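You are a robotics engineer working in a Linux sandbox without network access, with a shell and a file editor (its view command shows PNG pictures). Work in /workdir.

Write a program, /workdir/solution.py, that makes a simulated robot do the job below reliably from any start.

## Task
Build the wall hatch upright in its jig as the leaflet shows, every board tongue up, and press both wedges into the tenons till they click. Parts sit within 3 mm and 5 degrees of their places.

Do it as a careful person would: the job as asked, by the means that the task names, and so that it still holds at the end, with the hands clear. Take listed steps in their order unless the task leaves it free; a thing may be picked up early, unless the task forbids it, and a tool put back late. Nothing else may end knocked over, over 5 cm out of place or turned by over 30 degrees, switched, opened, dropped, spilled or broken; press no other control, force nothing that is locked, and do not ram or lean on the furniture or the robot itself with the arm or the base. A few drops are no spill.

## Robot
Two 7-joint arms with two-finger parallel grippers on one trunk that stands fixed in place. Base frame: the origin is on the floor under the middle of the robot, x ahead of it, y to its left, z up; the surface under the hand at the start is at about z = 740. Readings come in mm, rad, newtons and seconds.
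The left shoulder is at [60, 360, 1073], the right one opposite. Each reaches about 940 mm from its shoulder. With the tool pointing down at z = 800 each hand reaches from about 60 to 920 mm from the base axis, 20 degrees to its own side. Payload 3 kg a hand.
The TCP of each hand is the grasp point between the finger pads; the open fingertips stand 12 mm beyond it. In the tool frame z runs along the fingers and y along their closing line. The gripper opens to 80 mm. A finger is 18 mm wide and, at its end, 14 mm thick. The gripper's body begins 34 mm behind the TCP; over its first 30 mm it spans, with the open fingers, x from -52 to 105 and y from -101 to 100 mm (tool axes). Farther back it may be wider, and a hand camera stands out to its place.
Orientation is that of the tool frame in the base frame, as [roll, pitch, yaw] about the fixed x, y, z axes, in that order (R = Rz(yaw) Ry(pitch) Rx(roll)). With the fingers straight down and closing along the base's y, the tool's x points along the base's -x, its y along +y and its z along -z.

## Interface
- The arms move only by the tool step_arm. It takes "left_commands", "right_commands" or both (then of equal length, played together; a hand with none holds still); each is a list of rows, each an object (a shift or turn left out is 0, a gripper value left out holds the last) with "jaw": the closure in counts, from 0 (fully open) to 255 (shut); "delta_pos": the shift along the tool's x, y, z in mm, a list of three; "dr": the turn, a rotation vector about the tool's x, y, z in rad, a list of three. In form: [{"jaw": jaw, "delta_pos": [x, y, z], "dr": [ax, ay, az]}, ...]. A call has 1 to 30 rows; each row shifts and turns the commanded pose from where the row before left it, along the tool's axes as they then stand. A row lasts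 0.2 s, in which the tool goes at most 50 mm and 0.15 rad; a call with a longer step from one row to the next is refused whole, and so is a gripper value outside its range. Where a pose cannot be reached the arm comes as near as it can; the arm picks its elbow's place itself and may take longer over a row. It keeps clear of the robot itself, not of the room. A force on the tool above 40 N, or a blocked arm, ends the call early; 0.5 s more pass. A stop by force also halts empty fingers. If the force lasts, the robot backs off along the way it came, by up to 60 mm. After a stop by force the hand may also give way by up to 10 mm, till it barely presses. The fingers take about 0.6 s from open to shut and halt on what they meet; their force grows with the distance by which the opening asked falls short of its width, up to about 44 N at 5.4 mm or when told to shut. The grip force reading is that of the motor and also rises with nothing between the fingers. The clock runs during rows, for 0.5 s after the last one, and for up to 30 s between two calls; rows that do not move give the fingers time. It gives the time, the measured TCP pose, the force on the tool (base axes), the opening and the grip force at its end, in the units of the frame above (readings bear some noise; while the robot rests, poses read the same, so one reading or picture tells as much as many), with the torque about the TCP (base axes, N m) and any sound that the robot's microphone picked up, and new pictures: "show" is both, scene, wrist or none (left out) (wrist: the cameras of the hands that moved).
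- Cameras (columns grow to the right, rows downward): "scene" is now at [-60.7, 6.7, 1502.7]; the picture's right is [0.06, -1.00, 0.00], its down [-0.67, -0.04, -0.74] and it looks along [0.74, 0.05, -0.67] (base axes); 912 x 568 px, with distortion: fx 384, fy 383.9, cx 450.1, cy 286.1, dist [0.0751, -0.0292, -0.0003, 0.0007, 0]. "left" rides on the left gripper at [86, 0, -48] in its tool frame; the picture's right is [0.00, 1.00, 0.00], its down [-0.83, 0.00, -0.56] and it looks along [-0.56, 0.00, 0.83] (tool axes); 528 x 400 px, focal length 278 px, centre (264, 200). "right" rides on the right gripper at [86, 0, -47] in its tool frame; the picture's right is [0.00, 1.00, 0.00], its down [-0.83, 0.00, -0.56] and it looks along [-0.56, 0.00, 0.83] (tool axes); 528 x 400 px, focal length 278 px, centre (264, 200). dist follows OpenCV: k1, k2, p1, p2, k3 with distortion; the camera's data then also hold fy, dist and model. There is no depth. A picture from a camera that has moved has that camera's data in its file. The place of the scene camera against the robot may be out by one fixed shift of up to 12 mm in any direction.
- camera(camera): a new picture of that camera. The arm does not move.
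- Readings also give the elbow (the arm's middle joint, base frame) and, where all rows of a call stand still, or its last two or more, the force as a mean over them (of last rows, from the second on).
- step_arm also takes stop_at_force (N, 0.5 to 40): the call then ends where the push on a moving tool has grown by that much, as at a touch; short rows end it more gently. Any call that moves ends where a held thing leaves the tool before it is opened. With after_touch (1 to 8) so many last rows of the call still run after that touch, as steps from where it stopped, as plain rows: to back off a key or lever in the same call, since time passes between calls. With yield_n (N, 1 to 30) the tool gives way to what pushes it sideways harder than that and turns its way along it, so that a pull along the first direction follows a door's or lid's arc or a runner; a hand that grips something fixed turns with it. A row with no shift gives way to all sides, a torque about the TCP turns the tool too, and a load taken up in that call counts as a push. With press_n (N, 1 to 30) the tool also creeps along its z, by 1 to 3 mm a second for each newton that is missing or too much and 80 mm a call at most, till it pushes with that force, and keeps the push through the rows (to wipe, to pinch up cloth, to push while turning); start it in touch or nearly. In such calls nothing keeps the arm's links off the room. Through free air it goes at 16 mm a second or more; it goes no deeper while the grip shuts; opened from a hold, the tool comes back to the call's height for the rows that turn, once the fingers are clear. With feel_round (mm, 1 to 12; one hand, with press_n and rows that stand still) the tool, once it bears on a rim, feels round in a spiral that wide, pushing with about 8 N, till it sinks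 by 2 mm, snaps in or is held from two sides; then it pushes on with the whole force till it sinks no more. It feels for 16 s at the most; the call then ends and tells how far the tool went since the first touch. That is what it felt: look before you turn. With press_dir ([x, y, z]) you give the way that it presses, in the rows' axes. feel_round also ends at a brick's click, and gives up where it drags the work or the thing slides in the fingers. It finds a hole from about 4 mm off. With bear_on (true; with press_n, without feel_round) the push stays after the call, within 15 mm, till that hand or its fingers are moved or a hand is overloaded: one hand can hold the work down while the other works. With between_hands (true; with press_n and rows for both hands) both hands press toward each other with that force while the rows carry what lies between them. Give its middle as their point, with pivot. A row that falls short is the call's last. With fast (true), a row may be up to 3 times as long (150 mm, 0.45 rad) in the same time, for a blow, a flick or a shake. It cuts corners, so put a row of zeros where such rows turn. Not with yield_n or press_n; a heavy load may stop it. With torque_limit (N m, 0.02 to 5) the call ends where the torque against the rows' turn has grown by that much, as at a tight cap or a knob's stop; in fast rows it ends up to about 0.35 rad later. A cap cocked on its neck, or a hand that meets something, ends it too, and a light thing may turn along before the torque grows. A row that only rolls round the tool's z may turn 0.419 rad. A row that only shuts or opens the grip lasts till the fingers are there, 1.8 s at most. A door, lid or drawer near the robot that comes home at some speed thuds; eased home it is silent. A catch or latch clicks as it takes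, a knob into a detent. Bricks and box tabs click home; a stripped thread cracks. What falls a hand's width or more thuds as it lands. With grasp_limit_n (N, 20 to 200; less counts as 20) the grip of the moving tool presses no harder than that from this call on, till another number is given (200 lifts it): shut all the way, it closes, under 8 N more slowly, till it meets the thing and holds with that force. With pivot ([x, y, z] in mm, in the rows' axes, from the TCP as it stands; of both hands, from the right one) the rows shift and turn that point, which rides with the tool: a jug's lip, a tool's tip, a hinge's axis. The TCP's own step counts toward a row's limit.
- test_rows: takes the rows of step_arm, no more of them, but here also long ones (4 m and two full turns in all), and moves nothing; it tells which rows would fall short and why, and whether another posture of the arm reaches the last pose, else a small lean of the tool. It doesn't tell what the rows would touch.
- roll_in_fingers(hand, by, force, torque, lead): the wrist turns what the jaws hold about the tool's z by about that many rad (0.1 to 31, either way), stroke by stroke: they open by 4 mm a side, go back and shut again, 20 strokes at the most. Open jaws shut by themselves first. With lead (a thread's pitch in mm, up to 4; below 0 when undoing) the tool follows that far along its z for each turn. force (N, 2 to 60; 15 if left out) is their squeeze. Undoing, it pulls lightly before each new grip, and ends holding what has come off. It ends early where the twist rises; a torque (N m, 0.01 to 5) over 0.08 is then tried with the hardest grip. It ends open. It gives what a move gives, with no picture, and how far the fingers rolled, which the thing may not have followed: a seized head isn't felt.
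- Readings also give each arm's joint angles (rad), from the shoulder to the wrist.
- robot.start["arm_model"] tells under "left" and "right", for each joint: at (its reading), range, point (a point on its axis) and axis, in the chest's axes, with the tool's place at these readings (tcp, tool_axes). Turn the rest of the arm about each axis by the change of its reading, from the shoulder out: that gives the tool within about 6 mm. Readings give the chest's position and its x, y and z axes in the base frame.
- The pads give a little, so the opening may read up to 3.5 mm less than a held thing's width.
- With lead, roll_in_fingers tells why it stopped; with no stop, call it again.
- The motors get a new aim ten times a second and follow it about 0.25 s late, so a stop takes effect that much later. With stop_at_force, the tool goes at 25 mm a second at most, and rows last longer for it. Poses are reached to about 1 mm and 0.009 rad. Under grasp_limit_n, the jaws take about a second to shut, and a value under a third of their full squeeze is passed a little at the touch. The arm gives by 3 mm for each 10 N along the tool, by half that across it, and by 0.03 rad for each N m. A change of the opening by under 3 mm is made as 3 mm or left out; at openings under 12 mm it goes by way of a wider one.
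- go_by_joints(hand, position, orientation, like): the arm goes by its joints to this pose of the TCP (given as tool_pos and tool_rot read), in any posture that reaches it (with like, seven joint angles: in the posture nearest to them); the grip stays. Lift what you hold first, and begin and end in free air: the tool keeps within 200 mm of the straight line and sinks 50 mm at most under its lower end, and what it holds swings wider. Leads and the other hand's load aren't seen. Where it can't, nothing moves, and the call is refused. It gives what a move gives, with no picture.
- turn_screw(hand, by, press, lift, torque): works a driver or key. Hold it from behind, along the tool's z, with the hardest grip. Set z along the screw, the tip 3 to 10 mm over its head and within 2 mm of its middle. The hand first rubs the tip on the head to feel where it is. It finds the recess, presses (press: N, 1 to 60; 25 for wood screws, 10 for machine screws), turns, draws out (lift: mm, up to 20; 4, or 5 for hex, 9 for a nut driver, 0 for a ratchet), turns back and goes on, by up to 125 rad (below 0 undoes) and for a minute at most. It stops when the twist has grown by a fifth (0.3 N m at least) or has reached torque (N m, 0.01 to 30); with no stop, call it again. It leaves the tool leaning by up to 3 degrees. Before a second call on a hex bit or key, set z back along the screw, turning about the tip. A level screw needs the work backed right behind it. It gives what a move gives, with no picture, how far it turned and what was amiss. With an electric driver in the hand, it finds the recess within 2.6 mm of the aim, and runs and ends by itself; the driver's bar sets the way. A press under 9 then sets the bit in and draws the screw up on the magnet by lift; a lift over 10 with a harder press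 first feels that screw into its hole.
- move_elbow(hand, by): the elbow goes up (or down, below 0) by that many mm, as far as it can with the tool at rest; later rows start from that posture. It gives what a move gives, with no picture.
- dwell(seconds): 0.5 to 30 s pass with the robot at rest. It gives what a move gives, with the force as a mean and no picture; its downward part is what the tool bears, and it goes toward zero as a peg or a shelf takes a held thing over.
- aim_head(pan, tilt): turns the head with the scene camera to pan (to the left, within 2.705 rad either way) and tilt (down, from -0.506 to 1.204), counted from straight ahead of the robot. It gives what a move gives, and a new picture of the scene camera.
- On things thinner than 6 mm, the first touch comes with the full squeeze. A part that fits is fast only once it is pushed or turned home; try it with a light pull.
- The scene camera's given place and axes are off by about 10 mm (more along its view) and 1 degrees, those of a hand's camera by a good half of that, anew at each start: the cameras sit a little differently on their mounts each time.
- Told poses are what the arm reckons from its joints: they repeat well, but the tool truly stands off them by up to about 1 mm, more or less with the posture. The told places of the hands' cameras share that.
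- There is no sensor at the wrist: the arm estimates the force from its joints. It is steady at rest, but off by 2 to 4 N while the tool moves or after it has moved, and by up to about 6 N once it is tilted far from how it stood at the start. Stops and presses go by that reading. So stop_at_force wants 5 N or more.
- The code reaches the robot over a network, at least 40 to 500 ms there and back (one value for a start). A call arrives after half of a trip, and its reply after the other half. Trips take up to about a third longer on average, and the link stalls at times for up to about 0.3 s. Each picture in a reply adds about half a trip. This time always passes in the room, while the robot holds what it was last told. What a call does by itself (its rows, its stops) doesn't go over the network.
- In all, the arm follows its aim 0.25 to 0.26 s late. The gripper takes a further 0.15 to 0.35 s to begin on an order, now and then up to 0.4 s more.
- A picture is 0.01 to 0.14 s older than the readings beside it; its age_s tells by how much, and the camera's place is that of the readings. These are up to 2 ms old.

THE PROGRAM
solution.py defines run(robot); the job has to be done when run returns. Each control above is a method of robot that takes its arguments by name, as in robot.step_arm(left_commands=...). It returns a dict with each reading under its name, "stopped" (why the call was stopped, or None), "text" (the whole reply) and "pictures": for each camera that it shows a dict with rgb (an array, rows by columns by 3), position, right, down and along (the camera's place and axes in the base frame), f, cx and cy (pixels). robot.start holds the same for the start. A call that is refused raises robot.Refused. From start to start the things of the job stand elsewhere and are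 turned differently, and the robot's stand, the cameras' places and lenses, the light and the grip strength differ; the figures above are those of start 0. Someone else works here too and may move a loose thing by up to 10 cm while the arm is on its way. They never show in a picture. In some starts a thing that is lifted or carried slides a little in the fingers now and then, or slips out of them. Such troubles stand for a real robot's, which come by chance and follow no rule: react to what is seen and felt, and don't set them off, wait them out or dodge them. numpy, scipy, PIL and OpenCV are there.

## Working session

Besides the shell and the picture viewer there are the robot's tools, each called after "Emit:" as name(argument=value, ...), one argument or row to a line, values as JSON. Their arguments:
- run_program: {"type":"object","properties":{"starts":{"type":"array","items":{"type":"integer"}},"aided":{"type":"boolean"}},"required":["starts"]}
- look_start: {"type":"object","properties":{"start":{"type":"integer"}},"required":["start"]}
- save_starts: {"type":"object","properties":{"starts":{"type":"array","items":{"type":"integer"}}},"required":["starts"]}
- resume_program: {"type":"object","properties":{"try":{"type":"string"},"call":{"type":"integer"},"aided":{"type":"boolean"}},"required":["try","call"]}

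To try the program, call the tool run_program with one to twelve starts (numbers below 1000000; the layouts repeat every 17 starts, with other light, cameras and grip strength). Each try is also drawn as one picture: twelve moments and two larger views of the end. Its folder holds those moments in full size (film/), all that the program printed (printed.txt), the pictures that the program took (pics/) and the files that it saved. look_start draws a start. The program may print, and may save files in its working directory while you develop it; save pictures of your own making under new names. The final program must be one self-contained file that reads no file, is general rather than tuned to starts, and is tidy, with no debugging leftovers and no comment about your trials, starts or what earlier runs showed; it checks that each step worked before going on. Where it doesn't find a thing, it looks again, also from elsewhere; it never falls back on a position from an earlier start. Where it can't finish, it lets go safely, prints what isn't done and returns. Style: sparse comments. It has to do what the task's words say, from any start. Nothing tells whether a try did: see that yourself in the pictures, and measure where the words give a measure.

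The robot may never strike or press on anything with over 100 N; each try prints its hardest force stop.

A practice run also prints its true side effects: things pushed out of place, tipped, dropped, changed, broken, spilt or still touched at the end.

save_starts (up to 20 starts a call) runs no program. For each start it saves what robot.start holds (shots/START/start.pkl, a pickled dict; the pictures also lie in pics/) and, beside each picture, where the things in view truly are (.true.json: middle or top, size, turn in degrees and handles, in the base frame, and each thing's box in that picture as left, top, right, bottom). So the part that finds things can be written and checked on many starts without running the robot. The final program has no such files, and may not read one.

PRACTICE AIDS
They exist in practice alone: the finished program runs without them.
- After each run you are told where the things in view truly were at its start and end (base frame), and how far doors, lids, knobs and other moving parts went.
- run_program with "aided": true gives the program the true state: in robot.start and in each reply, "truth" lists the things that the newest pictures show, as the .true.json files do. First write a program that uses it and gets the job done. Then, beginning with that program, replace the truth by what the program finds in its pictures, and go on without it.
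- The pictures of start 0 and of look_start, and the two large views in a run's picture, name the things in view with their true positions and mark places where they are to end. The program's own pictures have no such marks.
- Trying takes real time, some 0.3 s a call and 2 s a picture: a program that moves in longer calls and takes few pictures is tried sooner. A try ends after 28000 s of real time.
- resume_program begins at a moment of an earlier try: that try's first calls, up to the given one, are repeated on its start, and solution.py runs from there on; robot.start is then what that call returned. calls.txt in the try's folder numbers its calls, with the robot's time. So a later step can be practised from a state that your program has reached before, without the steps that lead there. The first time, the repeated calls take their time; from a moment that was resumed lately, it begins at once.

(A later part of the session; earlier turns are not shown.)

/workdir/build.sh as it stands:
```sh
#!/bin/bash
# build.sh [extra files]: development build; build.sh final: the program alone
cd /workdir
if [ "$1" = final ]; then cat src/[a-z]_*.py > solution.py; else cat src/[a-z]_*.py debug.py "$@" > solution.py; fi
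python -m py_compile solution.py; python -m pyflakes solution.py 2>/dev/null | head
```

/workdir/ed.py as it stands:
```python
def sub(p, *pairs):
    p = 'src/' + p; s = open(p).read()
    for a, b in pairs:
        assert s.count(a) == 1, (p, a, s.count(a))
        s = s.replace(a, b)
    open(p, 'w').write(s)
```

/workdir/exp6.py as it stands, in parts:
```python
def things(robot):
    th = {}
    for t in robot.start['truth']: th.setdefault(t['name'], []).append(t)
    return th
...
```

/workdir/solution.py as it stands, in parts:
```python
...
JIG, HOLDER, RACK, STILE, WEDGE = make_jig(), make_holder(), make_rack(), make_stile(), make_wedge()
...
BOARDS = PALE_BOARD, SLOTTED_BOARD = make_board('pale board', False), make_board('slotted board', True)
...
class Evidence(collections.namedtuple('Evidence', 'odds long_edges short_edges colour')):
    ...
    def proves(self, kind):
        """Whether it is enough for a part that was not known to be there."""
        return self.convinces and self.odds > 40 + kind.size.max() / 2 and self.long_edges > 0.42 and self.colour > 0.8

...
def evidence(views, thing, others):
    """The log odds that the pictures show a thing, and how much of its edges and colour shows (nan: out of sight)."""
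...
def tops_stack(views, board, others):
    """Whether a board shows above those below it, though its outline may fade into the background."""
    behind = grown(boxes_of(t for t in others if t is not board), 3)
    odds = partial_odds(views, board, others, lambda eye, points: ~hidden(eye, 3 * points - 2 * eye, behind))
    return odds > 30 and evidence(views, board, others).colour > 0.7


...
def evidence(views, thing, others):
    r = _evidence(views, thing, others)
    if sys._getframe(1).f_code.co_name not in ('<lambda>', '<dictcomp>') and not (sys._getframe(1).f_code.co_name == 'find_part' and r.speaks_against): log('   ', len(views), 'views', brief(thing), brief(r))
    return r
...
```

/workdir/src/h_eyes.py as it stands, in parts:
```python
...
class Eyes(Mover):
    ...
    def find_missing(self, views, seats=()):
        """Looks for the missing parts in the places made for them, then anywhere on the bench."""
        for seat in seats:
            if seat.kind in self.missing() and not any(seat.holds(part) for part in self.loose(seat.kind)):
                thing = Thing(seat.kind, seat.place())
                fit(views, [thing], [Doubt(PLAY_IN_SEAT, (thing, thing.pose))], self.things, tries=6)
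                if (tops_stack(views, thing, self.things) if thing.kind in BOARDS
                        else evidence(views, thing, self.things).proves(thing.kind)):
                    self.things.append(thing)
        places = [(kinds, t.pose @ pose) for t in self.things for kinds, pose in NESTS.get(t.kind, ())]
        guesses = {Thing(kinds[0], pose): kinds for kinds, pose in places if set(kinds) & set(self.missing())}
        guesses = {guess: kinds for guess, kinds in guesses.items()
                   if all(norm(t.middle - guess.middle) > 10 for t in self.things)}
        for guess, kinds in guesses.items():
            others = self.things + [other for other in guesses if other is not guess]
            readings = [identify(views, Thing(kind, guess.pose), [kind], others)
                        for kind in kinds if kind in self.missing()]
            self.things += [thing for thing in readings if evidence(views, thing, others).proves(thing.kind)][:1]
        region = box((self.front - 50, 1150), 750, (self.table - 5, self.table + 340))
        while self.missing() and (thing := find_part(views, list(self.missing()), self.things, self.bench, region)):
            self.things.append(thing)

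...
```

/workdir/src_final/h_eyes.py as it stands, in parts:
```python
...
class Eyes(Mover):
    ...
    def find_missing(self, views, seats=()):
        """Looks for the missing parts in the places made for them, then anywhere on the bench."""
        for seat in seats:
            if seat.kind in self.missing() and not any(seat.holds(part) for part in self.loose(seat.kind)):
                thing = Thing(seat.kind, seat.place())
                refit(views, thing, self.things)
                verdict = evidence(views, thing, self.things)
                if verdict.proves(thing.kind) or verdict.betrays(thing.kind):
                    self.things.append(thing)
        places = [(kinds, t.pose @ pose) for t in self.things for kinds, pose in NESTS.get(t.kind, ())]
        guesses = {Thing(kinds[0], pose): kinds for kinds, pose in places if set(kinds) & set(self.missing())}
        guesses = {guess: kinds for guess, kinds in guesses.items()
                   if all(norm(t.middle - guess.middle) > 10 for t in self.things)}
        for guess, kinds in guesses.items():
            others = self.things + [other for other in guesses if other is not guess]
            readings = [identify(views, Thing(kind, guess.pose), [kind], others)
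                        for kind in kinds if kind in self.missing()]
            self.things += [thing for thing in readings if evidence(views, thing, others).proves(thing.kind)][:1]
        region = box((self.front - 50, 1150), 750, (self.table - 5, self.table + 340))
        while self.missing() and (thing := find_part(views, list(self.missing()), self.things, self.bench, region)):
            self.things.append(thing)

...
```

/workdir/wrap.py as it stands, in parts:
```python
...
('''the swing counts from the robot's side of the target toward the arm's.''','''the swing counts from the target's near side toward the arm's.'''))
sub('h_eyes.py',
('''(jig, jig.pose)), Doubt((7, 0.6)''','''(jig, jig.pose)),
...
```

```bash
cd /workdir; grep -v "go_b\|shot\|step" runs/042_start113/log.txt | cut -c1-230 | sed -n 14,130p
```

```text
  FOUND wedge[660.6  25.1 764.2] span [-0. -0.  1.] up [0. 0. 1.] ('tenon wedge', [660.0, 25.0, 765.0], -90.0, 0)
= 593 plan_pick [wedge[660.4 -25.3 764.3] wedge[660.6  25.1 764.2]] [left wedge right wedge] 1.0 -> [wedge[660.4 -25.3 764.3] left 2 0 ..5]
> 593 grasp wedge[660.4 -25.3 764.3] left 2 0 . 9
> 597 check_pick left wedge[660.4 -25.3 764.3]
    1 views wedge[660.4 -24.8 764.2] E(38 0.63 0.79 1.00)
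> 602 measure left [] {}
    1 views wedge[660.4 -24.7 819.3] E(73 0.74 0.80 1.00)
  in hand change [ 0.2 -0.1 -0.6 -0.1  0.4 -0. ] wedge[660.4 -24.7 819.3] 0.1s
   truth tenon wedge [660.0, -25.0, 820.0] -90.0 1
> 603 insert left left wedge . [0. 0. 0.] 0
> 606 measure left [[stile[785.2 111.1 894.7] grooved rail[ 785.    -0.9 1020.2]] 0.8] {}
    2 views wedge[ 786.2  114.8 1073.6] E(113 0.79 0.68 1.00)
  in hand change [-1.4  0.6  0.  -0.   0.3  0.2] wedge[ 786.2  114.8 1073.6] 2.4s
   truth tenon wedge [785.0, 115.0, 1074.0] -90.0 1
DROP 614 wedge[ 759.8  115.  1068.7]
!! 615 insert Lost lost track of a wedge
> 615 confirm left wedge wedge[ 785.2  115.1 1036.3] left
> 615 locate_seated wedge[ 785.2  115.1 1036.3] [stile[785.2 111.2 894.8] grooved rail[ 784.9   -0.5 1020.1]] left 1
    1 views wedge[ 785.9  115.3 1033.6] E(-8 0.11 0.28 0.47)
    3 views wedge[ 785.7  114.9 1033.7] E(-38 0.09 0.22 0.42)
    3 views wedge[ 785.7  114.9 1033.7] E(-38 0.09 0.22 0.42)
!! 626 locate_seated Lost lost track of a wedge
> 626 confirm left wedge wedge[ 785.9  116.  1036. ] left
> 626 locate_seated wedge[ 785.9  116.  1036. ] [stile[785.7 112.1 894.5] grooved rail[ 786.1    0.5 1019.6]] left 1
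    1 views wedge[ 786.1  116.1 1035.8] E(-25 0.04 nan 0.12)
    3 views wedge[ 786.1  115.8 1036.4] E(-91 0.02 0.00 0.08)
    3 views wedge[ 786.1  115.8 1036.4] E(-91 0.02 0.00 0.08)
!! 630 locate_seated Lost lost track of a wedge
> 630 search [left wedge right wedge]
> 630 look_round [786.1 115.8 746.2] 330
    6 views wedge[660.1  24.4 764.5] E(78 0.62 0.58 0.98)
    6 views wedge[ 786.2  115.7 1035.9] E(0 nan nan nan)
    6 views wedge[ 784.7 -116.9 1036.2] E(0 nan nan nan)
    6 views wedge[659.6 -25.5 765.1] E(-18 0.21 0.09 0.00)
    6 views wedge[746.1 160.3 758.5] E(109 0.58 0.58 0.88)
    6 views wedge[746.2 160.3 758.5] E(114 0.59 0.58 0.94)
    6 views wedge[747.  161.1 758.1] E(49 0.43 0.42 0.79)
    6 views wedge[745.9 160.6 758.7] E(103 0.59 0.54 0.90)
    6 views wedge[746.2 160.4 758.6] E(114 0.61 0.57 0.95)
  FOUND wedge[746.2 160.4 758.6] span [ 0.86  0.5  -0.02] up [-1.   -0.   -0.02] ('tenon wedge', [746.0, 160.0, 759.0], 120.0, 90)
= 647 plan_pick [wedge[746.2 160.4 758.6]] [left wedge right wedge] 1.0 -> None
= 647 plan_nudge [wedge[746.2 160.4 758.6]] [left wedge right wedge] -> [wedge[746.2 160.4 758.6] [655.1 107.3 759. ] [left . .] False]
  NUDGE False from [746. 160. 759.] [ 0.86  0.5  -0.02] press [778. 177. 769.] [ 0.25 -0.43 -0.87] way [-80. -47.   0.] to [671. 117. 759.] [ 0.86  0.5  -0.02]
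> 647 nudge wedge[746.2 160.4 758.6] [655.1 107.3 759. ] [left . .] False
= 653 lower left 769.1 9 -> 0.1
> 655 search [left wedge right wedge]
> 655 look_round [671.5 116.9 746.2] 330
    6 views wedge[660.2  24.6 764.6] E(52 0.48 0.54 0.88)
    6 views wedge[ 786.2  115.7 1035.9] E(0 nan nan nan)
    6 views wedge[ 784.7 -116.9 1036.2] E(0 nan nan nan)
    6 views wedge[660.7 -24.7 765.2] E(-32 0.19 0.03 0.00)
    6 views wedge[706.8 158.5 742.1] E(165 0.72 0.58 1.00)
    6 views wedge[706.7 158.6 741.8] E(154 0.71 0.54 0.99)
    6 views wedge[707.1 159.  742.6] E(130 0.64 0.54 0.99)
    6 views wedge[707.1 158.8 742.3] E(138 0.63 0.53 0.99)
    6 views wedge[706.8 158.5 742. ] E(165 0.70 0.58 1.00)
  FOUND wedge[706.8 158.5 742. ] span [0.79 0.6  0.1 ] up [-0.    0.99  0.1 ] ('tenon wedge', [706.0, 158.0, 743.0], 37.0, 85)
= 672 plan_pick [wedge[706.8 158.5 742. ]] [left wedge right wedge] 1.0 -> None
= 672 plan_pick [wedge[706.8 158.5 742. ]] [left wedge right wedge] -3.0 -> [wedge[706.8 158.5 742. ] right 42 0 ..5]
> 672 grasp wedge[706.8 158.5 742. ] right 42 0 . 5
> 676 check_pick right wedge[706.8 158.5 742. ]
    1 views wedge[706.4 157.6 742. ] E(66 0.71 0.85 1.00)
!! 680 grasp Lost lost track of a wedge
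> 680 search [left wedge right wedge]
> 680 look_round [706.4 157.6 746.2] 330
    6 views wedge[660.1  24.8 764.5] E(86 0.60 0.60 0.94)
    6 views wedge[ 786.2  115.7 1035.9] E(0 nan nan nan)
    6 views wedge[ 784.7 -116.9 1036.2] E(0 nan nan nan)
    6 views wedge[659.6 -26.3 765.8] E(-28 0.13 0.26 0.00)
    6 views wedge[706.5 157.8 741.7] E(168 0.71 0.61 0.99)
    6 views wedge[706.3 157.9 741.8] E(171 0.72 0.60 1.00)
    6 views wedge[706.8 158.3 741.6] E(139 0.62 0.50 0.98)
    6 views wedge[706.8 158.2 741.6] E(138 0.63 0.47 0.97)
    6 views wedge[706.3 157.9 741.8] E(171 0.72 0.60 1.00)
  FOUND wedge[706.3 157.9 741.8] span [0.79 0.6  0.1 ] up [ 0.   -0.99  0.1 ] ('tenon wedge', [706.0, 158.0, 743.0], 37.0, 85)
= 701 plan_pick [wedge[706.3 157.9 741.8]] [left wedge right wedge] 2.0 -> None
= 701 plan_nudge [wedge[706.3 157.9 741.8]] [left wedge right wedge] -> [wedge[706.3 157.9 741.8] [650.6 115.6 739.8] [left . .] False]
  NUDGE False from [706. 158. 742.] [0.79 0.6  0.1 ] press [735. 180. 755.] [ 0. -0. -1.] way [-45. -34.   0.] to [666. 127. 742.] [0.79 0.6  0.1 ]
> 701 nudge wedge[706.3 157.9 741.8] [650.6 115.6 739.8] [left . .] False
= 707 lower left 754.7 9 -> 0.4
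> 709 search [left wedge right wedge]
> 709 look_round [665.6 127.  746.2] 330
    6 views wedge[660.1  25.2 764.7] E(59 0.57 0.49 0.91)
    6 views wedge[ 786.2  115.7 1035.9] E(0 nan nan nan)
    6 views wedge[ 784.7 -116.9 1036.2] E(0 nan nan nan)
    6 views wedge[660.5 -24.3 765.2] E(-28 0.21 0.12 0.00)
    6 views wedge[663.5 125.7 741.7] E(166 0.72 0.59 1.00)
    6 views wedge[664.1 126.1 741.4] E(145 0.65 0.55 0.99)
    6 views wedge[663.6 125.7 741.7] E(167 0.72 0.59 1.00)
    6 views wedge[663.4 125.9 741.8] E(130 0.67 0.56 1.00)
    6 views wedge[663.6 125.7 741.6] E(168 0.72 0.57 1.00)
  FOUND wedge[663.6 125.7 741.6] span [0.8  0.6  0.08] up [ 0.   -1.    0.08] ('tenon wedge', [663.0, 125.0, 743.0], 37.0, 85)
= 727 plan_pick [wedge[660.1  25.2 764.7] wedge[663.6 125.7 741.6]] [left wedge right wedge] 1.0 -> [wedge[660.1  25.2 764.7] left 0 0 ..5]
> 727 grasp wedge[660.1  25.2 764.7] left 0 0 . 9
> 732 check_pick left wedge[660.1  25.2 764.7]
    1 views wedge[660.3  26.2 764.6] E(40 0.65 0.68 1.00)
> 737 measure left [] {}
    1 views wedge[660.9  25.6 819.4] E(72 0.77 0.74 1.00)
  in hand change [-0.2 -0.1  0.  -0.2 -0.3  0. ] wedge[660.9  25.6 819.4] 0.1s
   truth tenon wedge [660.0, 25.0, 820.0] -90.0 1
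> 738 insert left left wedge . [0. 0. 0.] 0
> 741 measure left [[stile[786.  111.8 894.4] grooved rail[ 785.9    0.  1019.4]] 0.8] {}
    2 views wedge[ 786.2  114.5 1071.4] E(134 0.78 0.75 0.94)
  in hand change [-0.5  0.3  3.  -0.1  0.  -0.1] wedge[ 786.2  114.5 1071.4] 3.1s
   truth tenon wedge [786.0, 114.0, 1072.0] -90.0 1
= 749 lower left 1067.7 9 -> 0.1
= 750 lower left 1056.7 16 -> 3.2
= 751 lower left 1047.7 30 1 -> 11.0
= 751 enter left left wedge 1059.7 0 -> True
> 753 confirm left wedge wedge[ 786.3  115.8 1035.8] right
PLACED left wedge [ 0.  0.  0.  0.  0. -0.] cpu 73
= 753 plan_pick [wedge[663.6 125.7 741.6]] [right wedge] 1.0 -> [wedge[663.6 125.7 741.6] right 87 0 ..5]
> 753 grasp wedge[663.6 125.7 741.6] right 87 0 . 9
> 759 check_pick right wedge[663.6 125.7 741.6]
    1 views wedge[663.8 125.1 741.8] E(57 0.71 0.78 1.00)
> 764 measure right [] {}
    1 views wedge[663.9 125.3 798.5] E(46 0.74 0.73 1.00)
```

```bash
cd /workdir; grep -v "go_b\|shot" runs/042_start113/log.txt | cut -c1-230 | awk '/^> 764 measure/{p=1} p' | sed -n 1,90p; grep -n "heard" runs/042_start113/log.txt | cut -c1-250
```

```text
> 764 measure right [] {}
    1 views wedge[663.9 125.3 798.5] E(46 0.74 0.73 1.00)
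  in hand change [-0.5 -0.1 -1.2  0.1  1.  -0.2] wedge[663.9 125.3 798.5] 0.1s
   truth tenon wedge [663.0, 125.0, 799.0] -16.0 87
> 765 insert right right wedge . [0. 0. 0.] 6
> 768 measure right [[stile[ 784.7 -112.9  894.7] grooved rail[ 785.    -0.9 1020.2]] 0.8] {}
      772 1384.8 l step [745.2, -64.2, 1088.9] w 79.9 [1.7, 3.0, -3.9] [0.38 0.54 0.26 1.54 1.39 0.23 0.28] 
    3 views wedge[ 785.7 -116.3 1072.6] E(96 0.58 0.56 0.94)
  in hand change [ 1.3 -0.7  0.8  0.6  1.2 -0. ] wedge[ 785.7 -116.3 1072.6] 2.6s
   truth tenon wedge [785.0, -116.0, 1072.0] 87.0 2
      777 1391.1 r step [784.8, -127.6, 1083.8] w 12.2 [-7.0, 2.4, -1.9] [-0.13  0.75  0.25  1.35  1.4   1.41 -2.06] 
      778 1392.4 r step [784.7, -127.4, 1069.9] w 12.2 [-6.6, 2.8, -2.2] [-0.13  0.76  0.26  1.35  1.4   1.4  -2.08] 
      779 1393.8 r step [784.9, -127.3, 1053.8] w 12.2 [-6.7, 3.5, -0.1] [-0.13  0.79  0.26  1.35  1.4   1.4  -2.1 ] 
= 779 lower right 1054.2 9 -> -0.4
> 779 measure right [[stile[ 785.1 -112.5  894.5] grooved rail[ 785.7   -0.5 1020. ]]] {'stay': True}
    2 views wedge[ 785.8 -117.3 1043.1] E(28 0.49 nan 1.00)
  in hand change [ 0.4 -0.1 -0.6 -0.   0.5 -0. ] wedge[ 785.8 -117.3 1043.1] 0.2s
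   truth tenon wedge [785.0, -116.0, 1043.0] 87.0 0
      782 1395.2 r step [784.6, -127.2, 1051.3] w 12.2 [-7.6, 3.4, -1.0] [-0.13  0.79  0.26  1.35  1.4   1.4  -2.11] 
= 782 lower right 1052.2 16 -> -0.9
= 782 enter right right wedge 1046.2 6 -> True
      783 1396.3 r step [784.6, -127.2, 1051.3] w 24.2 [-7.7, 3.5, -0.9] [-0.13  0.79  0.26  1.35  1.4   1.4  -2.11] 
      784 1397.5 r step [784.4, -172.0, 1054.1] w 24.2 [-6.4, 5.0, 0.0] [-0.18  0.78  0.24  1.35  1.37  1.47 -2.11] 
> 784 confirm right wedge wedge[ 785.5 -116.7 1035.9] left
DROP 784 blind right wedge
!! 784 confirm Lost lost track of a wedge
> 784 search [right wedge]
> 784 look_round [ 785.5 -116.7  746.2] 330
      796 1418.4 r step [813.1, -277.0, 935.6] w 79.9 [-0.2, 0.0, -1.2] [ 0.01  0.86  0.05  1.12  0.27  1.22 -1.82] 
    6 views wedge[ 785.5 -116.7 1035.9] E(0 nan nan nan)
    6 views wedge[661.2  25.4 764.4] E(-36 0.13 0.11 0.00)
    6 views wedge[661.5 -26.  765.7] E(-22 0.10 0.29 0.00)
    6 views wedge[ 765.6  -86.9 1033.2] E(0 nan nan nan)
    6 views wedge[ 763.1  -96.8 1031.6] E(0 nan nan nan)
    6 views wedge[ 766.4  -86.5 1032.6] E(0 nan nan nan)
  still missing ['wedge'] [('tenon wedge', [784.0, -117.0, 1037.0], 90.0, 0)]
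> 803 look_round [ 785.5 -116.7  746.2] 220
    6 views wedge[ 785.5 -116.7 1035.9] E(0 nan nan nan)
    6 views wedge[659.8  25.2 765.4] E(-44 0.10 0.00 0.00)
    6 views wedge[660.3 -24.  765.1] E(-45 0.11 0.04 0.00)
    6 views wedge[803.2 -98.3 903.4] E(0 nan nan nan)
    6 views wedge[ 805.9 -108.9  908.4] E(0 nan nan nan)
    6 views wedge[ 801.9 -101.7  915.3] E(0 nan nan nan)
    6 views wedge[805.9 -92.6 900.2] E(0 nan nan nan)
  still missing ['wedge'] [('tenon wedge', [784.0, -117.0, 1037.0], 90.0, 0)]
> 825 look_round [ 785.5 -116.7 1050.9] 169.0
    6 views wedge[ 784.9 -115.9 1036.8] E(45 0.43 0.41 1.00)
    6 views wedge[660.1  24.8 765.2] E(6 0.39 0.27 0.00)
    6 views wedge[660.  -24.6 765.4] E(-3 0.31 0.20 0.00)
    6 views wedge[ 773.8  -71.8 1028.2] E(11 0.76 nan 0.77)
    6 views wedge[ 773.8  -72.2 1028. ] E(22 0.72 nan 0.78)
  still missing ['wedge'] [('tenon wedge', [784.0, -117.0, 1037.0], 90.0, 0)]
> 841 look_round [815.  -70.9 746.2] 210
    3 views wedge[ 785.5 -116.7 1035.9] E(0 nan nan nan)
    3 views wedge[660.5  25.2 765.3] E(0 nan nan nan)
    3 views wedge[660.4 -24.8 765.3] E(0 nan nan nan)
  still missing ['wedge'] [('tenon wedge', [784.0, -117.0, 1037.0], 90.0, 0)]
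> 849 look_round [ 815.  -210.9  746.2] 210
    4 views wedge[ 785.5 -116.7 1035.9] E(0 nan nan nan)
    4 views wedge[660.5  25.2 765.3] E(0 nan nan nan)
    4 views wedge[659.8 -25.  765.2] E(-1 nan nan 0.00)
    4 views wedge[ 849.  -391.7  752.3] E(0 nan nan nan)
    4 views wedge[ 854.5 -390.1  755.9] E(0 nan nan nan)
    4 views wedge[ 847.3 -382.5  749. ] E(-1 nan nan nan)
    4 views wedge[ 839.1 -383.4  741.6] E(0 nan nan nan)
  still missing ['wedge'] [('tenon wedge', [784.0, -117.0, 1037.0], 90.0, 0)]
> 862 look_round [ 685.  -150.9  746.2] 350
    6 views wedge[ 785.5 -116.7 1035.9] E(0 nan nan nan)
    6 views wedge[659.6  26.8 766.2] E(-27 0.18 0.13 0.00)
    6 views wedge[660.3 -23.7 764.9] E(-23 0.17 0.14 0.00)
    6 views wedge[801.   15.3 943.8] E(0 nan nan nan)
    6 views wedge[803.8  17.4 947.2] E(0 nan nan nan)
    6 views wedge[800.7  27.7 942.4] E(0 nan nan nan)
  still missing ['wedge'] [('tenon wedge', [784.0, -117.0, 1037.0], 90.0, 0)]
> 878 look_round [ 905.  -150.9  746.2] 350
    6 views wedge[ 785.5 -116.7 1035.9] E(0 nan nan nan)
    6 views wedge[660.5  25.2 765.3] E(0 nan nan nan)
    6 views wedge[660.4 -24.8 765.3] E(0 nan nan nan)
  still missing ['wedge'] [('tenon wedge', [784.0, -117.0, 1037.0], 90.0, 0)]
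> 898 look_round [665.  -70.9 746.2] 210
    6 views wedge[ 785.5 -116.7 1035.9] E(0 nan nan nan)
    6 views wedge[660.1  24.5 763. ] E(-55 0.14 0.11 0.00)
    6 views wedge[659.7 -25.3 763.6] E(-27 0.19 0.15 0.00)
    6 views wedge[ 764.6 -112.2  774.6] E(0 nan nan nan)
    6 views wedge[ 772.7 -123.2  772.8] E(7 0.34 nan 0.82)
    6 views wedge[ 773.8 -122.6  772.2] E(-3 nan nan nan)
  still missing ['wedge'] [('tenon wedge', [784.0, -117.0, 1037.0], 90.0, 0)]
> 917 look_round [ 665.  -210.9  746.2] 210
    4 views wedge[ 785.5 -116.7 1035.9] E(0 nan nan nan)
    4 views wedge[660.5  24.9 765.2] E(-20 0.10 nan 0.00)
302:      751 1345.5 l step [786.8, 117.5, 1058.7] w 12.5 [-1.1, 1.5, 13.8] [ 0.17  0.7   0.12  1.12  0.27  1.24 -1.4 ] {'heard': 'snap'}
```

```bash
cd /workdir; cat src/e_find.py; sed -n 150,249p src/d_fit.py
```

```text
# ---------------------------------------------------------------- finding things

BINS = 12
OUTLOOKS = unit(RANDOM.normal(size=(300, 3)))


@functools.lru_cache(24)
def edge_strengths(view):
    """How clear an edge is near each pixel, for each direction."""
    logs = np.log(view.smooth) @ CONTRASTS
    gx, gy = cv2.Sobel(logs, -1, 1, 0, scale=1 / 8), cv2.Sobel(logs, -1, 0, 1, scale=1 / 8)
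    y, x = np.mgrid[-5:6, -5:6]
    maps = []
    for angle in np.arange(BINS) * np.pi / BINS:
        c, s = np.float32([np.cos(angle), np.sin(angle)])
        along, across = x * c + y * s, y * c - x * s
        streak = np.exp(-along ** 2 / 14 - across ** 2 / 0.4)
        a, b = (cv2.filter2D(g, -1, streak / streak.sum()) for g in (gx, gy))
        slope, crosswise = (np.sqrt(g ** 2 @ np.ones(3, np.float32)) for g in (b * c - a * s, a * c + b * s))
        ridge = slope >= cv2.dilate(slope, np.uint8((abs(along) < 0.6) & (abs(across) < 1.5)))
        strength = edge_strength(slope - 1.5 * crosswise) * ridge
        maps.append(cv2.GaussianBlur(cv2.dilate(strength, np.ones((3, 3))), (0, 0), 0.7))
    return np.uint8(np.array(maps) * 255)


class Clues:
    """The edges of one colour that a picture shows beside the known things."""

    def __init__(self, view, colour, known):
        self.view, eye = view, view.pose[:3, 3]
        rows, columns = np.mgrid[1:view.size[1]:3, 1:view.size[0]:3]
        far = eye + 1000 * view.rays(np.stack([columns, rows], -1).reshape(-1, 2))
        free = np.uint8(~hidden(eye, far, view.blockers)).reshape(rows.shape)
        free = cv2.resize(free, view.size, interpolation=cv2.INTER_NEAREST)
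        for thing in known:
            free[tuple(np.int32(view.outline(thing, known, 1).pixels + 0.5).T[::-1])] = 0
        free = cv2.erode(free, np.ones((5, 5)))
        coloured = np.uint8(matches(view.tints - view.bench_tint, colour))
        coloured = cv2.dilate(cv2.medianBlur(coloured, 3), np.ones((7, 7)))
        odds = np.int8(50 * np.log(MISS + np.linspace(0, 3, 256)))
        self.odds = np.pad(odds[edge_strengths(view) * coloured] * np.int8(free), ((0, 0), (1, 1), (1, 1)))
        grey = np.uint8(np.clip(110 * np.log(view.smooth[..., 1] / 27), 0, 255))
        ends = cv2.createLineSegmentDetector().detect(grey)[0]
        ends = np.zeros((0, 2, 2)) if ends is None else ends.reshape(-1, 2, 2)
        useful = sample(free * coloured, np.linspace(ends[:, 0], ends[:, 1], 9)).mean(0) > 0.4 if len(ends) else False
        self.segments = unit(view.rays(ends[useful & (norm(ends[:, 0] - ends[:, 1], axis=1) > 15)]))
        self.planes = unit(np.cross(self.segments[:, 0], self.segments[:, 1]))

    def look_up(self, poses, points, tangents):
        """The log odds of edges at some points, for each of many poses."""
        view = self.view
        lens = np.array([[view.focal, 0, view.centre[0] + 1.5], [0, view.focal, view.centre[1] + 1.5], [0, 0, 1]])
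        P = np.float32(lens @ (inv(view.pose) @ poses)[:, :3]).swapaxes(0, 1)
        (u, v, w), (du, dv, dw) = P[..., :3] @ np.float32(points.T) + P[..., 3:], P[..., :3] @ np.float32(tangents.T)
        u, v = u / w.clip(1), v / w.clip(1)
        bins = np.int32(np.arctan2(dv - v * dw, du - u * dw) * (BINS / np.pi) + BINS + 0.5) % BINS
        rows, columns = np.int32(v.clip(0, view.size[1] + 1)), np.int32(u.clip(0, view.size[0] + 1))
        return self.odds[bins, rows, columns] / np.float32(50)


@functools.cache
def sketch(kind):
    """A few of a kind's edge points, with the short edges well represented, and how well each shows from each side."""

    def showing(n, ways):
        facing = (kind.faces[n] @ ways.T > 0).all(1).T
        sight_lines = kind.points[n, None] + ways[:, None, None] * np.geomspace(0.3, 200, 14)[:, None]
        return ~kind.contains(sight_lines).any(2) * (1 - 0.7 * facing)

    lengthwise = abs(kind.tangents @ kind.length) > 0.9
    weights = showing(slice(None), OUTLOOKS[:30]).mean(0) ** 2
    weights *= np.where(lengthwise, 2 / lengthwise.sum(), 1 / (~lengthwise).sum())
    n = np.searchsorted(np.cumsum(weights), (np.arange(160) + 0.5) / 160 * weights.sum())
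    return kind.points[n], kind.tangents[n], np.float32(showing(n, OUTLOOKS))


def likeness(clues, kind, poses):
    points, tangents, showing = sketch(kind)
    total = np.zeros(len(poses))
    for clue, n in itertools.product(clues, np.array_split(np.arange(len(poses)), 1 + len(poses) // 1000)):
        toward = ((clue.view.pose[:3, 3] - poses[n, :3, 3])[:, None] @ poses[n, :3, :3])[:, 0] - kind.middle
        total[n] += (clue.look_up(poses[n], points, tangents) * showing[(toward @ OUTLOOKS.T).argmax(1)]).sum(1)
    return total


def straight_edges(clues, region, longest):
    """Frames, z along the edge, on the straight edges that several pictures show within a box."""
    lines = [np.zeros((0, 2, 3))]
    for a, b in itertools.permutations(clues, 2):
        i, j = np.nonzero(abs(a.planes @ b.planes.T) < 0.985)
        eye, other_eye, planes = a.view.pose[:3, 3], b.view.pose[:3, 3], b.planes[j, None]
        ends = eye + (planes @ (other_eye - eye) / ((a.segments[i] * planes).sum(2) + 1e-9))[..., None] * a.segments[i]
        sides = (np.cross(b.segments[j], (ends.mean(1) - other_eye)[:, None]) * planes).sum(2)
        lengths = norm(ends[:, 0] - ends[:, 1], axis=1)
        lines.append(ends[(sides[:, 0] > 0) & (sides[:, 1] < 0) & (depth_in(ends, [region]) > 0).all(1)
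                          & (lengths > 0.1 * longest + 10) & (lengths < longest + 8)])
    lines = np.concatenate(lines)
    middles, ways = lines.mean(1), lines[:, 1] - lines[:, 0]
    stretched = np.zeros((len(lines), 4, 4))
    stretched[:, :3, 2], stretched[:, :3, 3], stretched[:, 3, 3] = ways, middles, 1
    merit = sum(clue.look_up(stretched, np.linspace(-Z, Z, 16) * 0.55, np.tile(Z, (16, 1))).mean(1) for clue in clues)
    merit, ways, found = merit * norm(ways, axis=1) ** 0.5, unit(ways), []
    while len(found) < 120 and merit.max(initial=0) > 0:
        i = merit.argmax()
        found.append(aimed(middles[i], ways[i], np.cross(Z + 1e-3, ways[i])))
        in_line = norm(np.cross(lines - middles[i], ways[i]), axis=2).max(1) < 2
        merit[in_line & (norm(middles - middles[i], axis=1) < longest / 2)] = 0
    return np.reshape(found, (-1, 4, 4))


def along_edges(kind, lines):
    """Poses that lay one of the kind's long edges on one of the lines."""
    across = np.cross(X, kind.length)
    corners = [aimed(carry(kind.hull[0], a * X + b * across), c * kind.length, X)
               for a in (1, -1) for b in (1, -1) for c in (1, -1)[:3 - len(kind.flips)]]
    rolls = np.array([turn(Z, roll) for roll in range(0, 360, 15)])
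    return (lines[:, None, None] @ rolls[:, None] @ inv(corners)).reshape(-1, 4, 4)


def leeway(kind, mm):
    """Spreads of shift and turn, in the part's axes, that move its edges by about so much."""
    return mm, np.degrees(mm / np.where(kind.length, 20, kind.size.max() / 2))


def shaken(kind, poses, mm, count=50):
    """Each pose and some others near it."""
    draws = RANDOM.normal(size=(2, len(poses), count, 3)) * np.linspace(0, 1.3, count)[:, None]
    shifts, turns = (draw * spread for draw, spread in zip(draws, leeway(kind, mm)))
    moves = np.tile(np.eye(4), (len(poses), count, 1, 1))
    moves[..., :3, 3] = shifts
    moves[..., :3, :3] = Rotation.from_rotvec(turns.reshape(-1, 3), degrees=True).as_matrix().reshape(-1, count, 3, 3)
    return poses[:, None] @ frame(kind.middle) @ moves @ frame(-kind.middle)


def best_guesses(clues, kind, poses, ground=None, count=4):
    """Thins out and improves rough poses of a kind down to a few; with ground, to those that rest on these boxes."""

    def best_of(choices, keep):
        flat = choices.reshape(-1, 4, 4)
        merit = np.full(len(flat), -np.inf)
        n = slice(None) if ground is None else abs(clearance(flat[:, None] @ kind.hull[:1], ground, 20.0) - 1.5) < 7.5
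        merit[n] = likeness(clues, kind, flat[n])
        merit = merit.reshape(choices.shape[:2])
        poses, merit, kept = choices[np.arange(len(choices)), merit.argmax(1)], merit.max(1), []
        marks = (poses @ kind.hull[0])[:, :3] @ [[1, -1, 1], [1, -1, -1], [1, -1, 1], [1, 1, 1]]
        while len(kept) < keep and merit.max() > -np.inf:
            kept.append(merit.argmax())
            merit[norm(marks - marks[kept[-1]], axis=1).max(1) < 5] = -np.inf
        return poses[kept]

    slides = np.array([frame(kind.length * d) for d in np.arange(-40, 41) * kind.size.max() / 90])
    poses = best_of(poses[:, None], 25 * count) if len(poses) else poses
    for mm, keep in ((1.8, 6), (1.2, 3), (0.7, 1)):
        if len(poses):
            poses = best_of(poses[:, None] @ slides, 2 * keep * count)
            poses = best_of(shaken(kind, poses, mm), keep * count)
    return poses


def refit(views, thing, others, mm=1.5):
    doubt = Doubt(leeway(thing.kind, mm), (thing, thing.pose @ frame(thing.kind.middle)))
    fit(views, [thing], [doubt], others, tries=6)


def gap_between(thing, pose):
    """How far a thing's corners are from where they would be at another pose."""
    corners = carry(thing.kind.hull[0], CORNERS)
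    there = carry(pose, corners)
    return min(norm(carry(thing.pose @ flip, corners) - there, axis=1).max() for flip in thing.kind.flips)


def identify(views, guess, kinds, others):
    """The best reading of a guess: as any look-alike kind, either way round."""
    readings = []
    for kind, half_turn in itertools.product(kinds, [np.eye(4)] + [turn(axis, 180) for axis in (X, Y, Z)]):
        if kind.colour == guess.kind.colour and sorted(kind.size)[:2] == sorted(guess.kind.size)[:2]:
            thing = Thing(kind, guess.pose @ guess.kind.core @ half_turn @ inv(kind.core))
            if not any(t.kind is kind and gap_between(t, thing.pose) < 5 for t in readings):
                readings.append(thing)
    for thing in readings:
        refit(views, thing, others)
    return max(readings, key=lambda thing: evidence(views, thing, others).merit)


def levelled(thing):
    """Takes out a slight roll about the long axis, which the pictures tell poorly."""
    core = thing.pose @ thing.kind.core
    roll = (np.degrees(np.arctan2(core[2, 1], core[2, 0])) + 45) % 90 - 45
    if abs(roll) < 7 and abs(core[2, 2]) < 0.5:
        thing.pose = core @ turn(Z, roll) @ inv(thing.kind.core)
    return thing


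def find_part(views, kinds, known, bench, region):
    """The likeliest part of one of the kinds in the pictures, besides the known things."""
    ground, guesses = [bench, *grown(boxes_of(known), -2)], []
    for colour in {kind.colour for kind in kinds}:
        clues = [Clues(view, colour, known) for view in views]
        for kind in (kind for kind in kinds if kind.colour == colour):
            seeds = along_edges(kind, straight_edges(clues, region, kind.size.max()))
            guesses += [Thing(kind, pose) for pose in best_guesses(clues, kind, seeds, ground)]
    for guess in guesses:
        refit(views, guess, known)
    verdicts = {guess: evidence(views, guess, known) for guess in guesses}
    for guess in sorted(guesses, key=lambda guess: -verdicts[guess].odds):
        if verdicts[guess].colour > 0.7 and verdicts[guess].odds > 0:
            thing = identify(views, guess, kinds, known)
            if evidence(views, thing, known).proves(thing.kind):
                return levelled(thing)
    return None


CELL, REACH = 4, 950


def bench_grid(height):
    return np.stack([*np.mgrid[400:1250:CELL, -800:800:CELL], np.full((213, 400), height)], -1)


def from_above(views, colour, height):
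    """For each cell of a level grid over the bench, how many views show the colour there, and how many show it."""
    grid = bench_grid(height)
    coloured, shown = np.zeros((2, *grid.shape[:2]), np.float32)
    for view in views:
        tints, inside = view.tints_at(grid.reshape(-1, 3))
        coloured += (inside & matches(tints, colour)).reshape(shown.shape)
        shown += inside.reshape(shown.shape)
    return coloured, shown


def bench_tint(view, table):
    tints, shown = view.tints_at(bench_grid(table)[50:150, 75:-75].reshape(-1, 3))
    return view.bench_tint + np.median(tints[shown], 0) if shown.any() else view.bench_tint


def find_fixture(views, kind, known, table):
    """A rough pose for a green fixture, by its footprint."""
    grid, foot = bench_grid(table + 14), carry(kind.hull[0], -Z)[2]
    green, shown = from_above(views, GREEN, table + 14)
    green = green / shown.clip(1) * (depth_in(grid - Z * 10, boxes_of(known)) < -25)
    green *= grid[..., 0] < REACH
    offsets = np.stack([*np.mgrid[-50:51, -50:51] * CELL, np.full((101, 101), foot + 4)], -1)
    best, pose = 0, None
    for yaw in range(-88, 90, 4):
        depth = depth_in(carry(turn(Z, -yaw), offsets), kind.hull[:3] @ np.diag([1, 1, 100, 1]))
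        template = (depth > 0) - 0.5 * ((depth < -8) & (depth > -25))
        score = cv2.filter2D(np.float32(green), -1, template / (depth > 0).sum(), borderType=cv2.BORDER_CONSTANT)
        if score.max() > best:
            x, y, _ = grid.reshape(-1, 3)[score.argmax()]
            best, pose = score.max(), shift(x, y, table - foot) @ turn(Z, yaw)
    return Thing(kind, pose) if best > 0.2 else None
def information(view, things, doubts, others):
    """What a picture from there should tell about the unknowns."""
    doubts = doubts + [wobble(view)]
    H = np.diag([0.0] * 6 * (len(doubts) - 1) + [1.0] * 6)
    for thing in things:
        line = view.outline(thing, others, 10)
        J = sensitivity(view, thing, line, doubts) / np.hypot(1.2, 0.6 * norm(line.pixels_per_mm, axis=1))[:, None]
        H += (J.T * np.where(line.rim, 1, 0.3)) @ J
    return H[:-6, :-6] - H[:-6, -6:] @ inv(H[-6:, -6:]) @ H[-6:, :-6]


def fit(views, things, doubts, others, tries=24):
    """Moves things and views within their doubts, so that the things' edges fall on those in the pictures."""
    before = {owner: owner.pose for doubt in doubts for owner in doubt.frames}
    z = np.zeros(6 * len(doubts))
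    for reach in (36, 6, 3):
        lines = [(view, thing, view.outline(thing, {*things, *others}, 9 if reach > 6 else 5))
                 for view in views for thing in things]
        lines = [row for row in lines if len(row[2].points)]
        if not lines:
            return
        J = np.concatenate([sensitivity(*row, doubts) for row in lines])
        near = int(min(reach, 3 + 2.5 * np.percentile(norm(J, axis=1), 90)))
        edges = [view.edges_near(line.pixels, line.normals, near) for view, _, line in lines]
        places, strengths = map(np.concatenate, zip(*edges))
        blur = np.concatenate([np.hypot(BLUR, SHAPE_ERROR * norm(line.pixels_per_mm, axis=1)) for _, _, line in lines])
        z = settle(J, places, strengths, blur, z, tries if reach > 6 else 1)
        for owner, pose in before.items():
            owner.pose = pose
        for doubt, values in zip(doubts, z.reshape(-1, 6)):
            for owner, F in doubt.frames.items():
                owner.pose = F @ twist(values * doubt.spread) @ inv(F) @ owner.pose


class Evidence(collections.namedtuple('Evidence', 'odds long_edges short_edges colour')):
    @property
    def merit(self):
        return self.odds * np.nan_to_num([self.long_edges, self.short_edges], nan=0.5).sum()

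    @property
    def speaks_against(self):
        least_colour = 0.3 if self.long_edges > 0.55 else 0.75
        return self.long_edges < 0.33 or self.short_edges < 0.22 or self.colour < least_colour

    @property
    def convinces(self):
        return self.odds > 10 and not self.speaks_against

    def proves(self, kind):
        """Whether it is enough for a part that was not known to be there."""
        return self.convinces and self.odds > 40 + kind.size.max() / 2 and self.long_edges > 0.42 and self.colour > 0.8

    @property
    def refutes(self):
        return self.long_edges < 0.25 or self.colour < 0.5 and self.long_edges < 0.5


def edge_odds(places, strengths):
    return np.log(MISS + agreement(np.zeros(len(places)), places, strengths, BLUR)[0].sum(1)).sum()


def evidence(views, thing, others):
    """The log odds that the pictures show a thing, and how much of its edges and colour shows (nan: out of sight)."""
    odds, long_edges, short_edges, colour = 0.0, [], [], []
    body, taken = carry(thing.pose, thing.kind.inside), boxes_of(t for t in others if t is not thing)
    for view in views:
        line = view.outline(thing, others)
        line = Outline(*(column[depth_in(line.points, taken) < -1.5] for column in line))
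        if len(line.points):
            places, strengths = view.edges_near(line.pixels, line.normals, 3)
            odds += edge_odds(places, strengths)
            hits = (strengths * np.exp(-0.5 * places ** 2)).max(1)
            long_edges.extend(hits[line.lengthwise & line.rim])
            short_edges.extend(hits[~line.lengthwise & line.rim])
            colour.extend(matches(view.tints_at(body[view.shows(body, taken)])[0], thing.kind.colour))
    shares = [np.mean(seen) if len(seen) > 7 else np.nan for seen in (long_edges, short_edges, colour)]
    return Evidence(odds, *shares)


def partial_odds(views, thing, others, choose, spacing=5.0):
    """The log odds that the pictures show those of a thing's edge points that choose(eye, points) picks."""
    odds = 0.0
    for view in views:
        line = view.outline(thing, others, spacing)
        if len(line.points) and (n := choose(view.pose[:3, 3], line.points)).any():
            odds += edge_odds(*view.edges_near(line.pixels[n], line.normals[n], 3))
    return odds


def telling_odds(views, thing, rival, others):
    """The same for the edges that a rival reading of the thing lacks."""
    theirs = carry(rival.pose, rival.kind.points)
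    return partial_odds(views, thing, others, lambda _, ours: norm(ours[:, None] - theirs, axis=2).min(1) > 1.6, 2.5)


def tops_stack(views, board, others):
    """Whether a board shows above those below it, though its outline may fade into the background."""
    behind = grown(boxes_of(t for t in others if t is not board), 3)
    odds = partial_odds(views, board, others, lambda eye, points: ~hidden(eye, 3 * points - 2 * eye, behind))
    return odds > 30 and evidence(views, board, others).colour > 0.7
```

```bash
cd /workdir; python - <<'E'
from ed import sub
sub('h_eyes.py',("""                if (tops_stack(views, thing, self.things) if thing.kind in BOARDS
                        else evidence(views, thing, self.things).proves(thing.kind)):
                    self.things.append(thing)
""","""                verdict = evidence(views, thing, self.things)
                shows = verdict.convinces if thing.kind is WEDGE else verdict.proves(thing.kind)
                if tops_stack(views, thing, self.things) if thing.kind in BOARDS else shows:
                    self.things.append(thing)
"""))
E
./build.sh final; awk 'length>120' solution.py | wc -l; cp -r src src_bak10; diff solution_16of16.py.bak solution.py; head -30 solution.py
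```

```text
0
309c309
< PALE_BOARD, SLOTTED_BOARD = make_board('pale board', False), make_board('slotted board', True)
---
> BOARDS = PALE_BOARD, SLOTTED_BOARD = make_board('pale board', False), make_board('slotted board', True)
311c311
< NESTS = {RACK: [((PALE_BOARD, SLOTTED_BOARD), shift(x, 0, 8)) for x in NOTCHES],
---
> NESTS = {RACK: [(BOARDS, shift(x, 0, 8)) for x in NOTCHES],
468c468,469
<         self.picture = self.robot.camera(camera=self.name)['pictures'][self.name]
---
>         reply = self.robot.camera(camera=self.name)
>         self.picture, self.heard = reply['pictures'][self.name], self.heard + str(reply.get('heard', ''))
741,744d741
<     def betrays(self, kind):
<         """Whether inner edges give away a board in its seat, where its outline may fade into the background."""
<         return kind in (PALE_BOARD, SLOTTED_BOARD) and self.odds > 100 and self.colour > 0.7
< 
754,764d750
< def telling_odds(views, thing, rival, others):
<     """The log odds that the pictures show those edges of a thing that a rival reading of it lacks."""
<     odds, theirs = 0.0, carry(rival.pose, rival.kind.points)
<     for view in views:
<         line = view.outline(thing, others, 2.5)
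<         own = np.array([norm(theirs - point, axis=1).min() > 1.6 for point in line.points], bool)
<         if own.any():
<             odds += edge_odds(*view.edges_near(line.pixels[own], line.normals[own], 3))
<     return odds
< 
< 
782a769,791
> def partial_odds(views, thing, others, choose, spacing=5.0):
>     """The log odds that the pictures show those of a thing's edge points that choose(eye, points) picks."""
>     odds = 0.0
>     for view in views:
>         line = view.outline(thing, others, spacing)
>         if len(line.points) and (n := choose(view.pose[:3, 3], line.points)).any():
>             odds += edge_odds(*view.edges_near(line.pixels[n], line.normals[n], 3))
>     return odds
> 
> 
> def telling_odds(views, thing, rival, others):
>     """The same for the edges that a rival reading of the thing lacks."""
>     theirs = carry(rival.pose, rival.kind.points)
>     return partial_odds(views, thing, others, lambda _, ours: norm(ours[:, None] - theirs, axis=2).min(1) > 1.6, 2.5)
> 
> 
> def tops_stack(views, board, others):
>     """Whether a board shows above those below it, though its outline may fade into the background."""
>     behind = grown(boxes_of(t for t in others if t is not board), 3)
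>     odds = partial_odds(views, board, others, lambda eye, points: ~hidden(eye, 3 * points - 2 * eye, behind))
>     return odds > 30 and evidence(views, board, others).colour > 0.7
> 
> 
1097c1106
<         self.staging, self.falls, self.misfits = np.array(staging), falls, 0
---
>         self.staging, self.falls, self.checks = np.array(staging), falls, 0
1479a1489
> PLAY_IN_SEAT = (0.8, 0.8, 2), (1.2, 0.6, 0.6)
1563c1573
<                 refit(views, thing, self.things)
---
>                 fit(views, [thing], [Doubt(PLAY_IN_SEAT, (thing, thing.pose))], self.things, tries=6)
1565c1575,1576
<                 if verdict.proves(thing.kind) or verdict.betrays(thing.kind):
---
>                 shows = verdict.convinces if thing.kind is WEDGE else verdict.proves(thing.kind)
>                 if tops_stack(views, thing, self.things) if thing.kind in BOARDS else shows:
1738c1749
<         """Measures a part that was let go in its seat."""
---
>         """Measures a part that was let go in its seat; tells whether it was made out, which a wedge need not be."""
1746,1749c1757,1763
<             verdict = evidence(views, part, self.things)
<             if verdict.convinces or verdict.betrays(part.kind):
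<                 return
<         raise Lost(part)
---
>             if (tops_stack(views, part, self.things) if part.kind in BOARDS
>                     else evidence(views, part, self.things).convinces):
>                 return True
>         if part.kind is not WEDGE or evidence(views, part, self.things).refutes:
>             raise Lost(part)
>         part.pose = expected
>         return False
1755c1769
< GOES_PER_SEAT, GOES_PER_GRIP = 24, 4
---
> GOES_PER_SEAT, GOES_PER_GRIP, CHECKS_PER_GRIP, DEAD_ENDS = 24, 4, 2, 4
1766c1780,1781
<         self.steps, self.fumbles = list(self.leaflet()), 0
---
>         self.steps, self.silent_wedges = list(self.leaflet()), []
>         self.fumbles = self.dead_ends = 0
1799a1815,1818
>     def listen_anew(self):
>         for arm in self.arms:
>             arm.heard = ''
> 
1808,1809c1827
<         plan = self.plan_nudge(parts, seats)
<         if plan:
---
>         if plan := self.plan_nudge(parts, seats):
1811c1829,1833
<         raise Lost(plan[0] if plan else parts[0])
---
>             raise Lost(plan[0])
>         self.dead_ends += 1
>         if self.dead_ends == DEAD_ENDS:
>             raise Unfinishable(f'the {parts[0].kind.name} is out of reach')
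>         raise Lost(parts[0])
1826c1848
<                 arm.heard = arm.other.heard = ''
---
>                 self.listen_anew()
1898a1921
>         width = arm.width
1900c1923,1925
<             if not (arm.slide(above, stop_at_force=10) and self.enter(arm, seat, goal[2, 3], fall)):
---
>             entered = arm.slide(above, stop_at_force=10) and self.enter(arm, seat, goal[2, 3], fall)
>             slid_in_to_its_tongue = arm.width < width / 2
>             if not entered and not slid_in_to_its_tongue:
1902a1928,1930
>                 if self.clicked() and WEDGE in self.missing():  # the missing wedge was in this tenon
>                     self.things.append(Thing(WEDGE, seat.place()))
>                     self.accept(seat, self.things[-1])
1917a1946,1947
>         if part.kind is WEDGE and self.clicked():
>             return True
1932a1963
>         seat.checks += 1
1936c1967
<             self.locate_seated(part, self.supports(seat), observer, 1 + bool(attempt))
---
>             made_out = self.locate_seated(part, self.supports(seat), observer, 1 + bool(attempt))
1939c1970
<                 break
---
>                 raise Lost(part)
1944,1945c1975,1978
<         seat.misfits += 1
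<         raise Lost(part)
---
>         if seat.checks < CHECKS_PER_GRIP or not made_out or heights.max() >= SEATED:
>             raise Lost(part)
>         self.silent_wedges.append(seat.name)  # pulling it out again could lift the hatch
>         return self.accept(seat, part)
1949c1982,1983
<         self.placed[seat.name], self.setbacks = part, 0
---
>         self.placed[seat.name], self.setbacks, self.dead_ends = part, 0, 0
>         self.listen_anew()
1961c1995
<             arm.lower(path[-2, 2, 3] - 12, 30 if part.kind is WEDGE else 18, stride=2)
---
>             met = arm.lower(path[-2, 2, 3] - 12, 30 if part.kind is WEDGE else 18, stride=2) > 3
1962a1997,1998
>             if not met and not self.clicked():
>                 raise Lost(part)
1973c2009
<                 if seat.holds(part) and seat.misfits < 2:
---
>                 if seat.holds(part) and seat.checks < CHECKS_PER_GRIP:
1977c2013
<                 seat.misfits = 0
---
>                 seat.checks = 0
1989a2026,2034
>     def forget(self, part, seats):
>         """Gives up a part's place. A wedge lost at a tenon is first taken to be in it, which a press will tell."""
>         self.last_seen = part.middle
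>         for seat in (seat for seat in seats if seat.kind is part.kind is WEDGE):
>             if seat.checks < CHECKS_PER_GRIP and gap_between(part, seat.place()) < 50:
>                 part.pose = seat.home(part)
>                 return
>         self.things.remove(part)
> 
2005,2006c2050
<                     self.last_seen = trouble.thing.middle
<                     self.things.remove(trouble.thing)
---
>                     self.forget(trouble.thing, seats)
2029c2073,2076
<         print('The hatch is built and both wedges have clicked.')
---
>         if job.silent_wedges:
>             print(f'The hatch is built. Not done: no click from the {" or the ".join(job.silent_wedges)}.')
>         else:
>             print('The hatch is built and both wedges have clicked.')
"""Builds the wall hatch in its jig: rail, stiles, boards, top rail, wedges.

Poses are 4 x 4 matrices in mm. A box is the matrix that maps the cube [-1, 1]^3 onto it.
"""
import collections
import contextlib
import functools
import itertools

import cv2
import numpy as np
from numpy.linalg import inv, norm
from scipy.spatial.transform import Rotation

RANDOM = np.random.default_rng(0)
X, Y, Z = np.eye(3)
CORNERS = np.array(list(itertools.product((-1, 1), repeat=3)))


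class Trouble(Exception):
    """A step did not work out."""


class Unfinishable(Exception):
    """There is no use in trying on."""


class Lost(Trouble):
    """A part is not where it was thought to be."""
```

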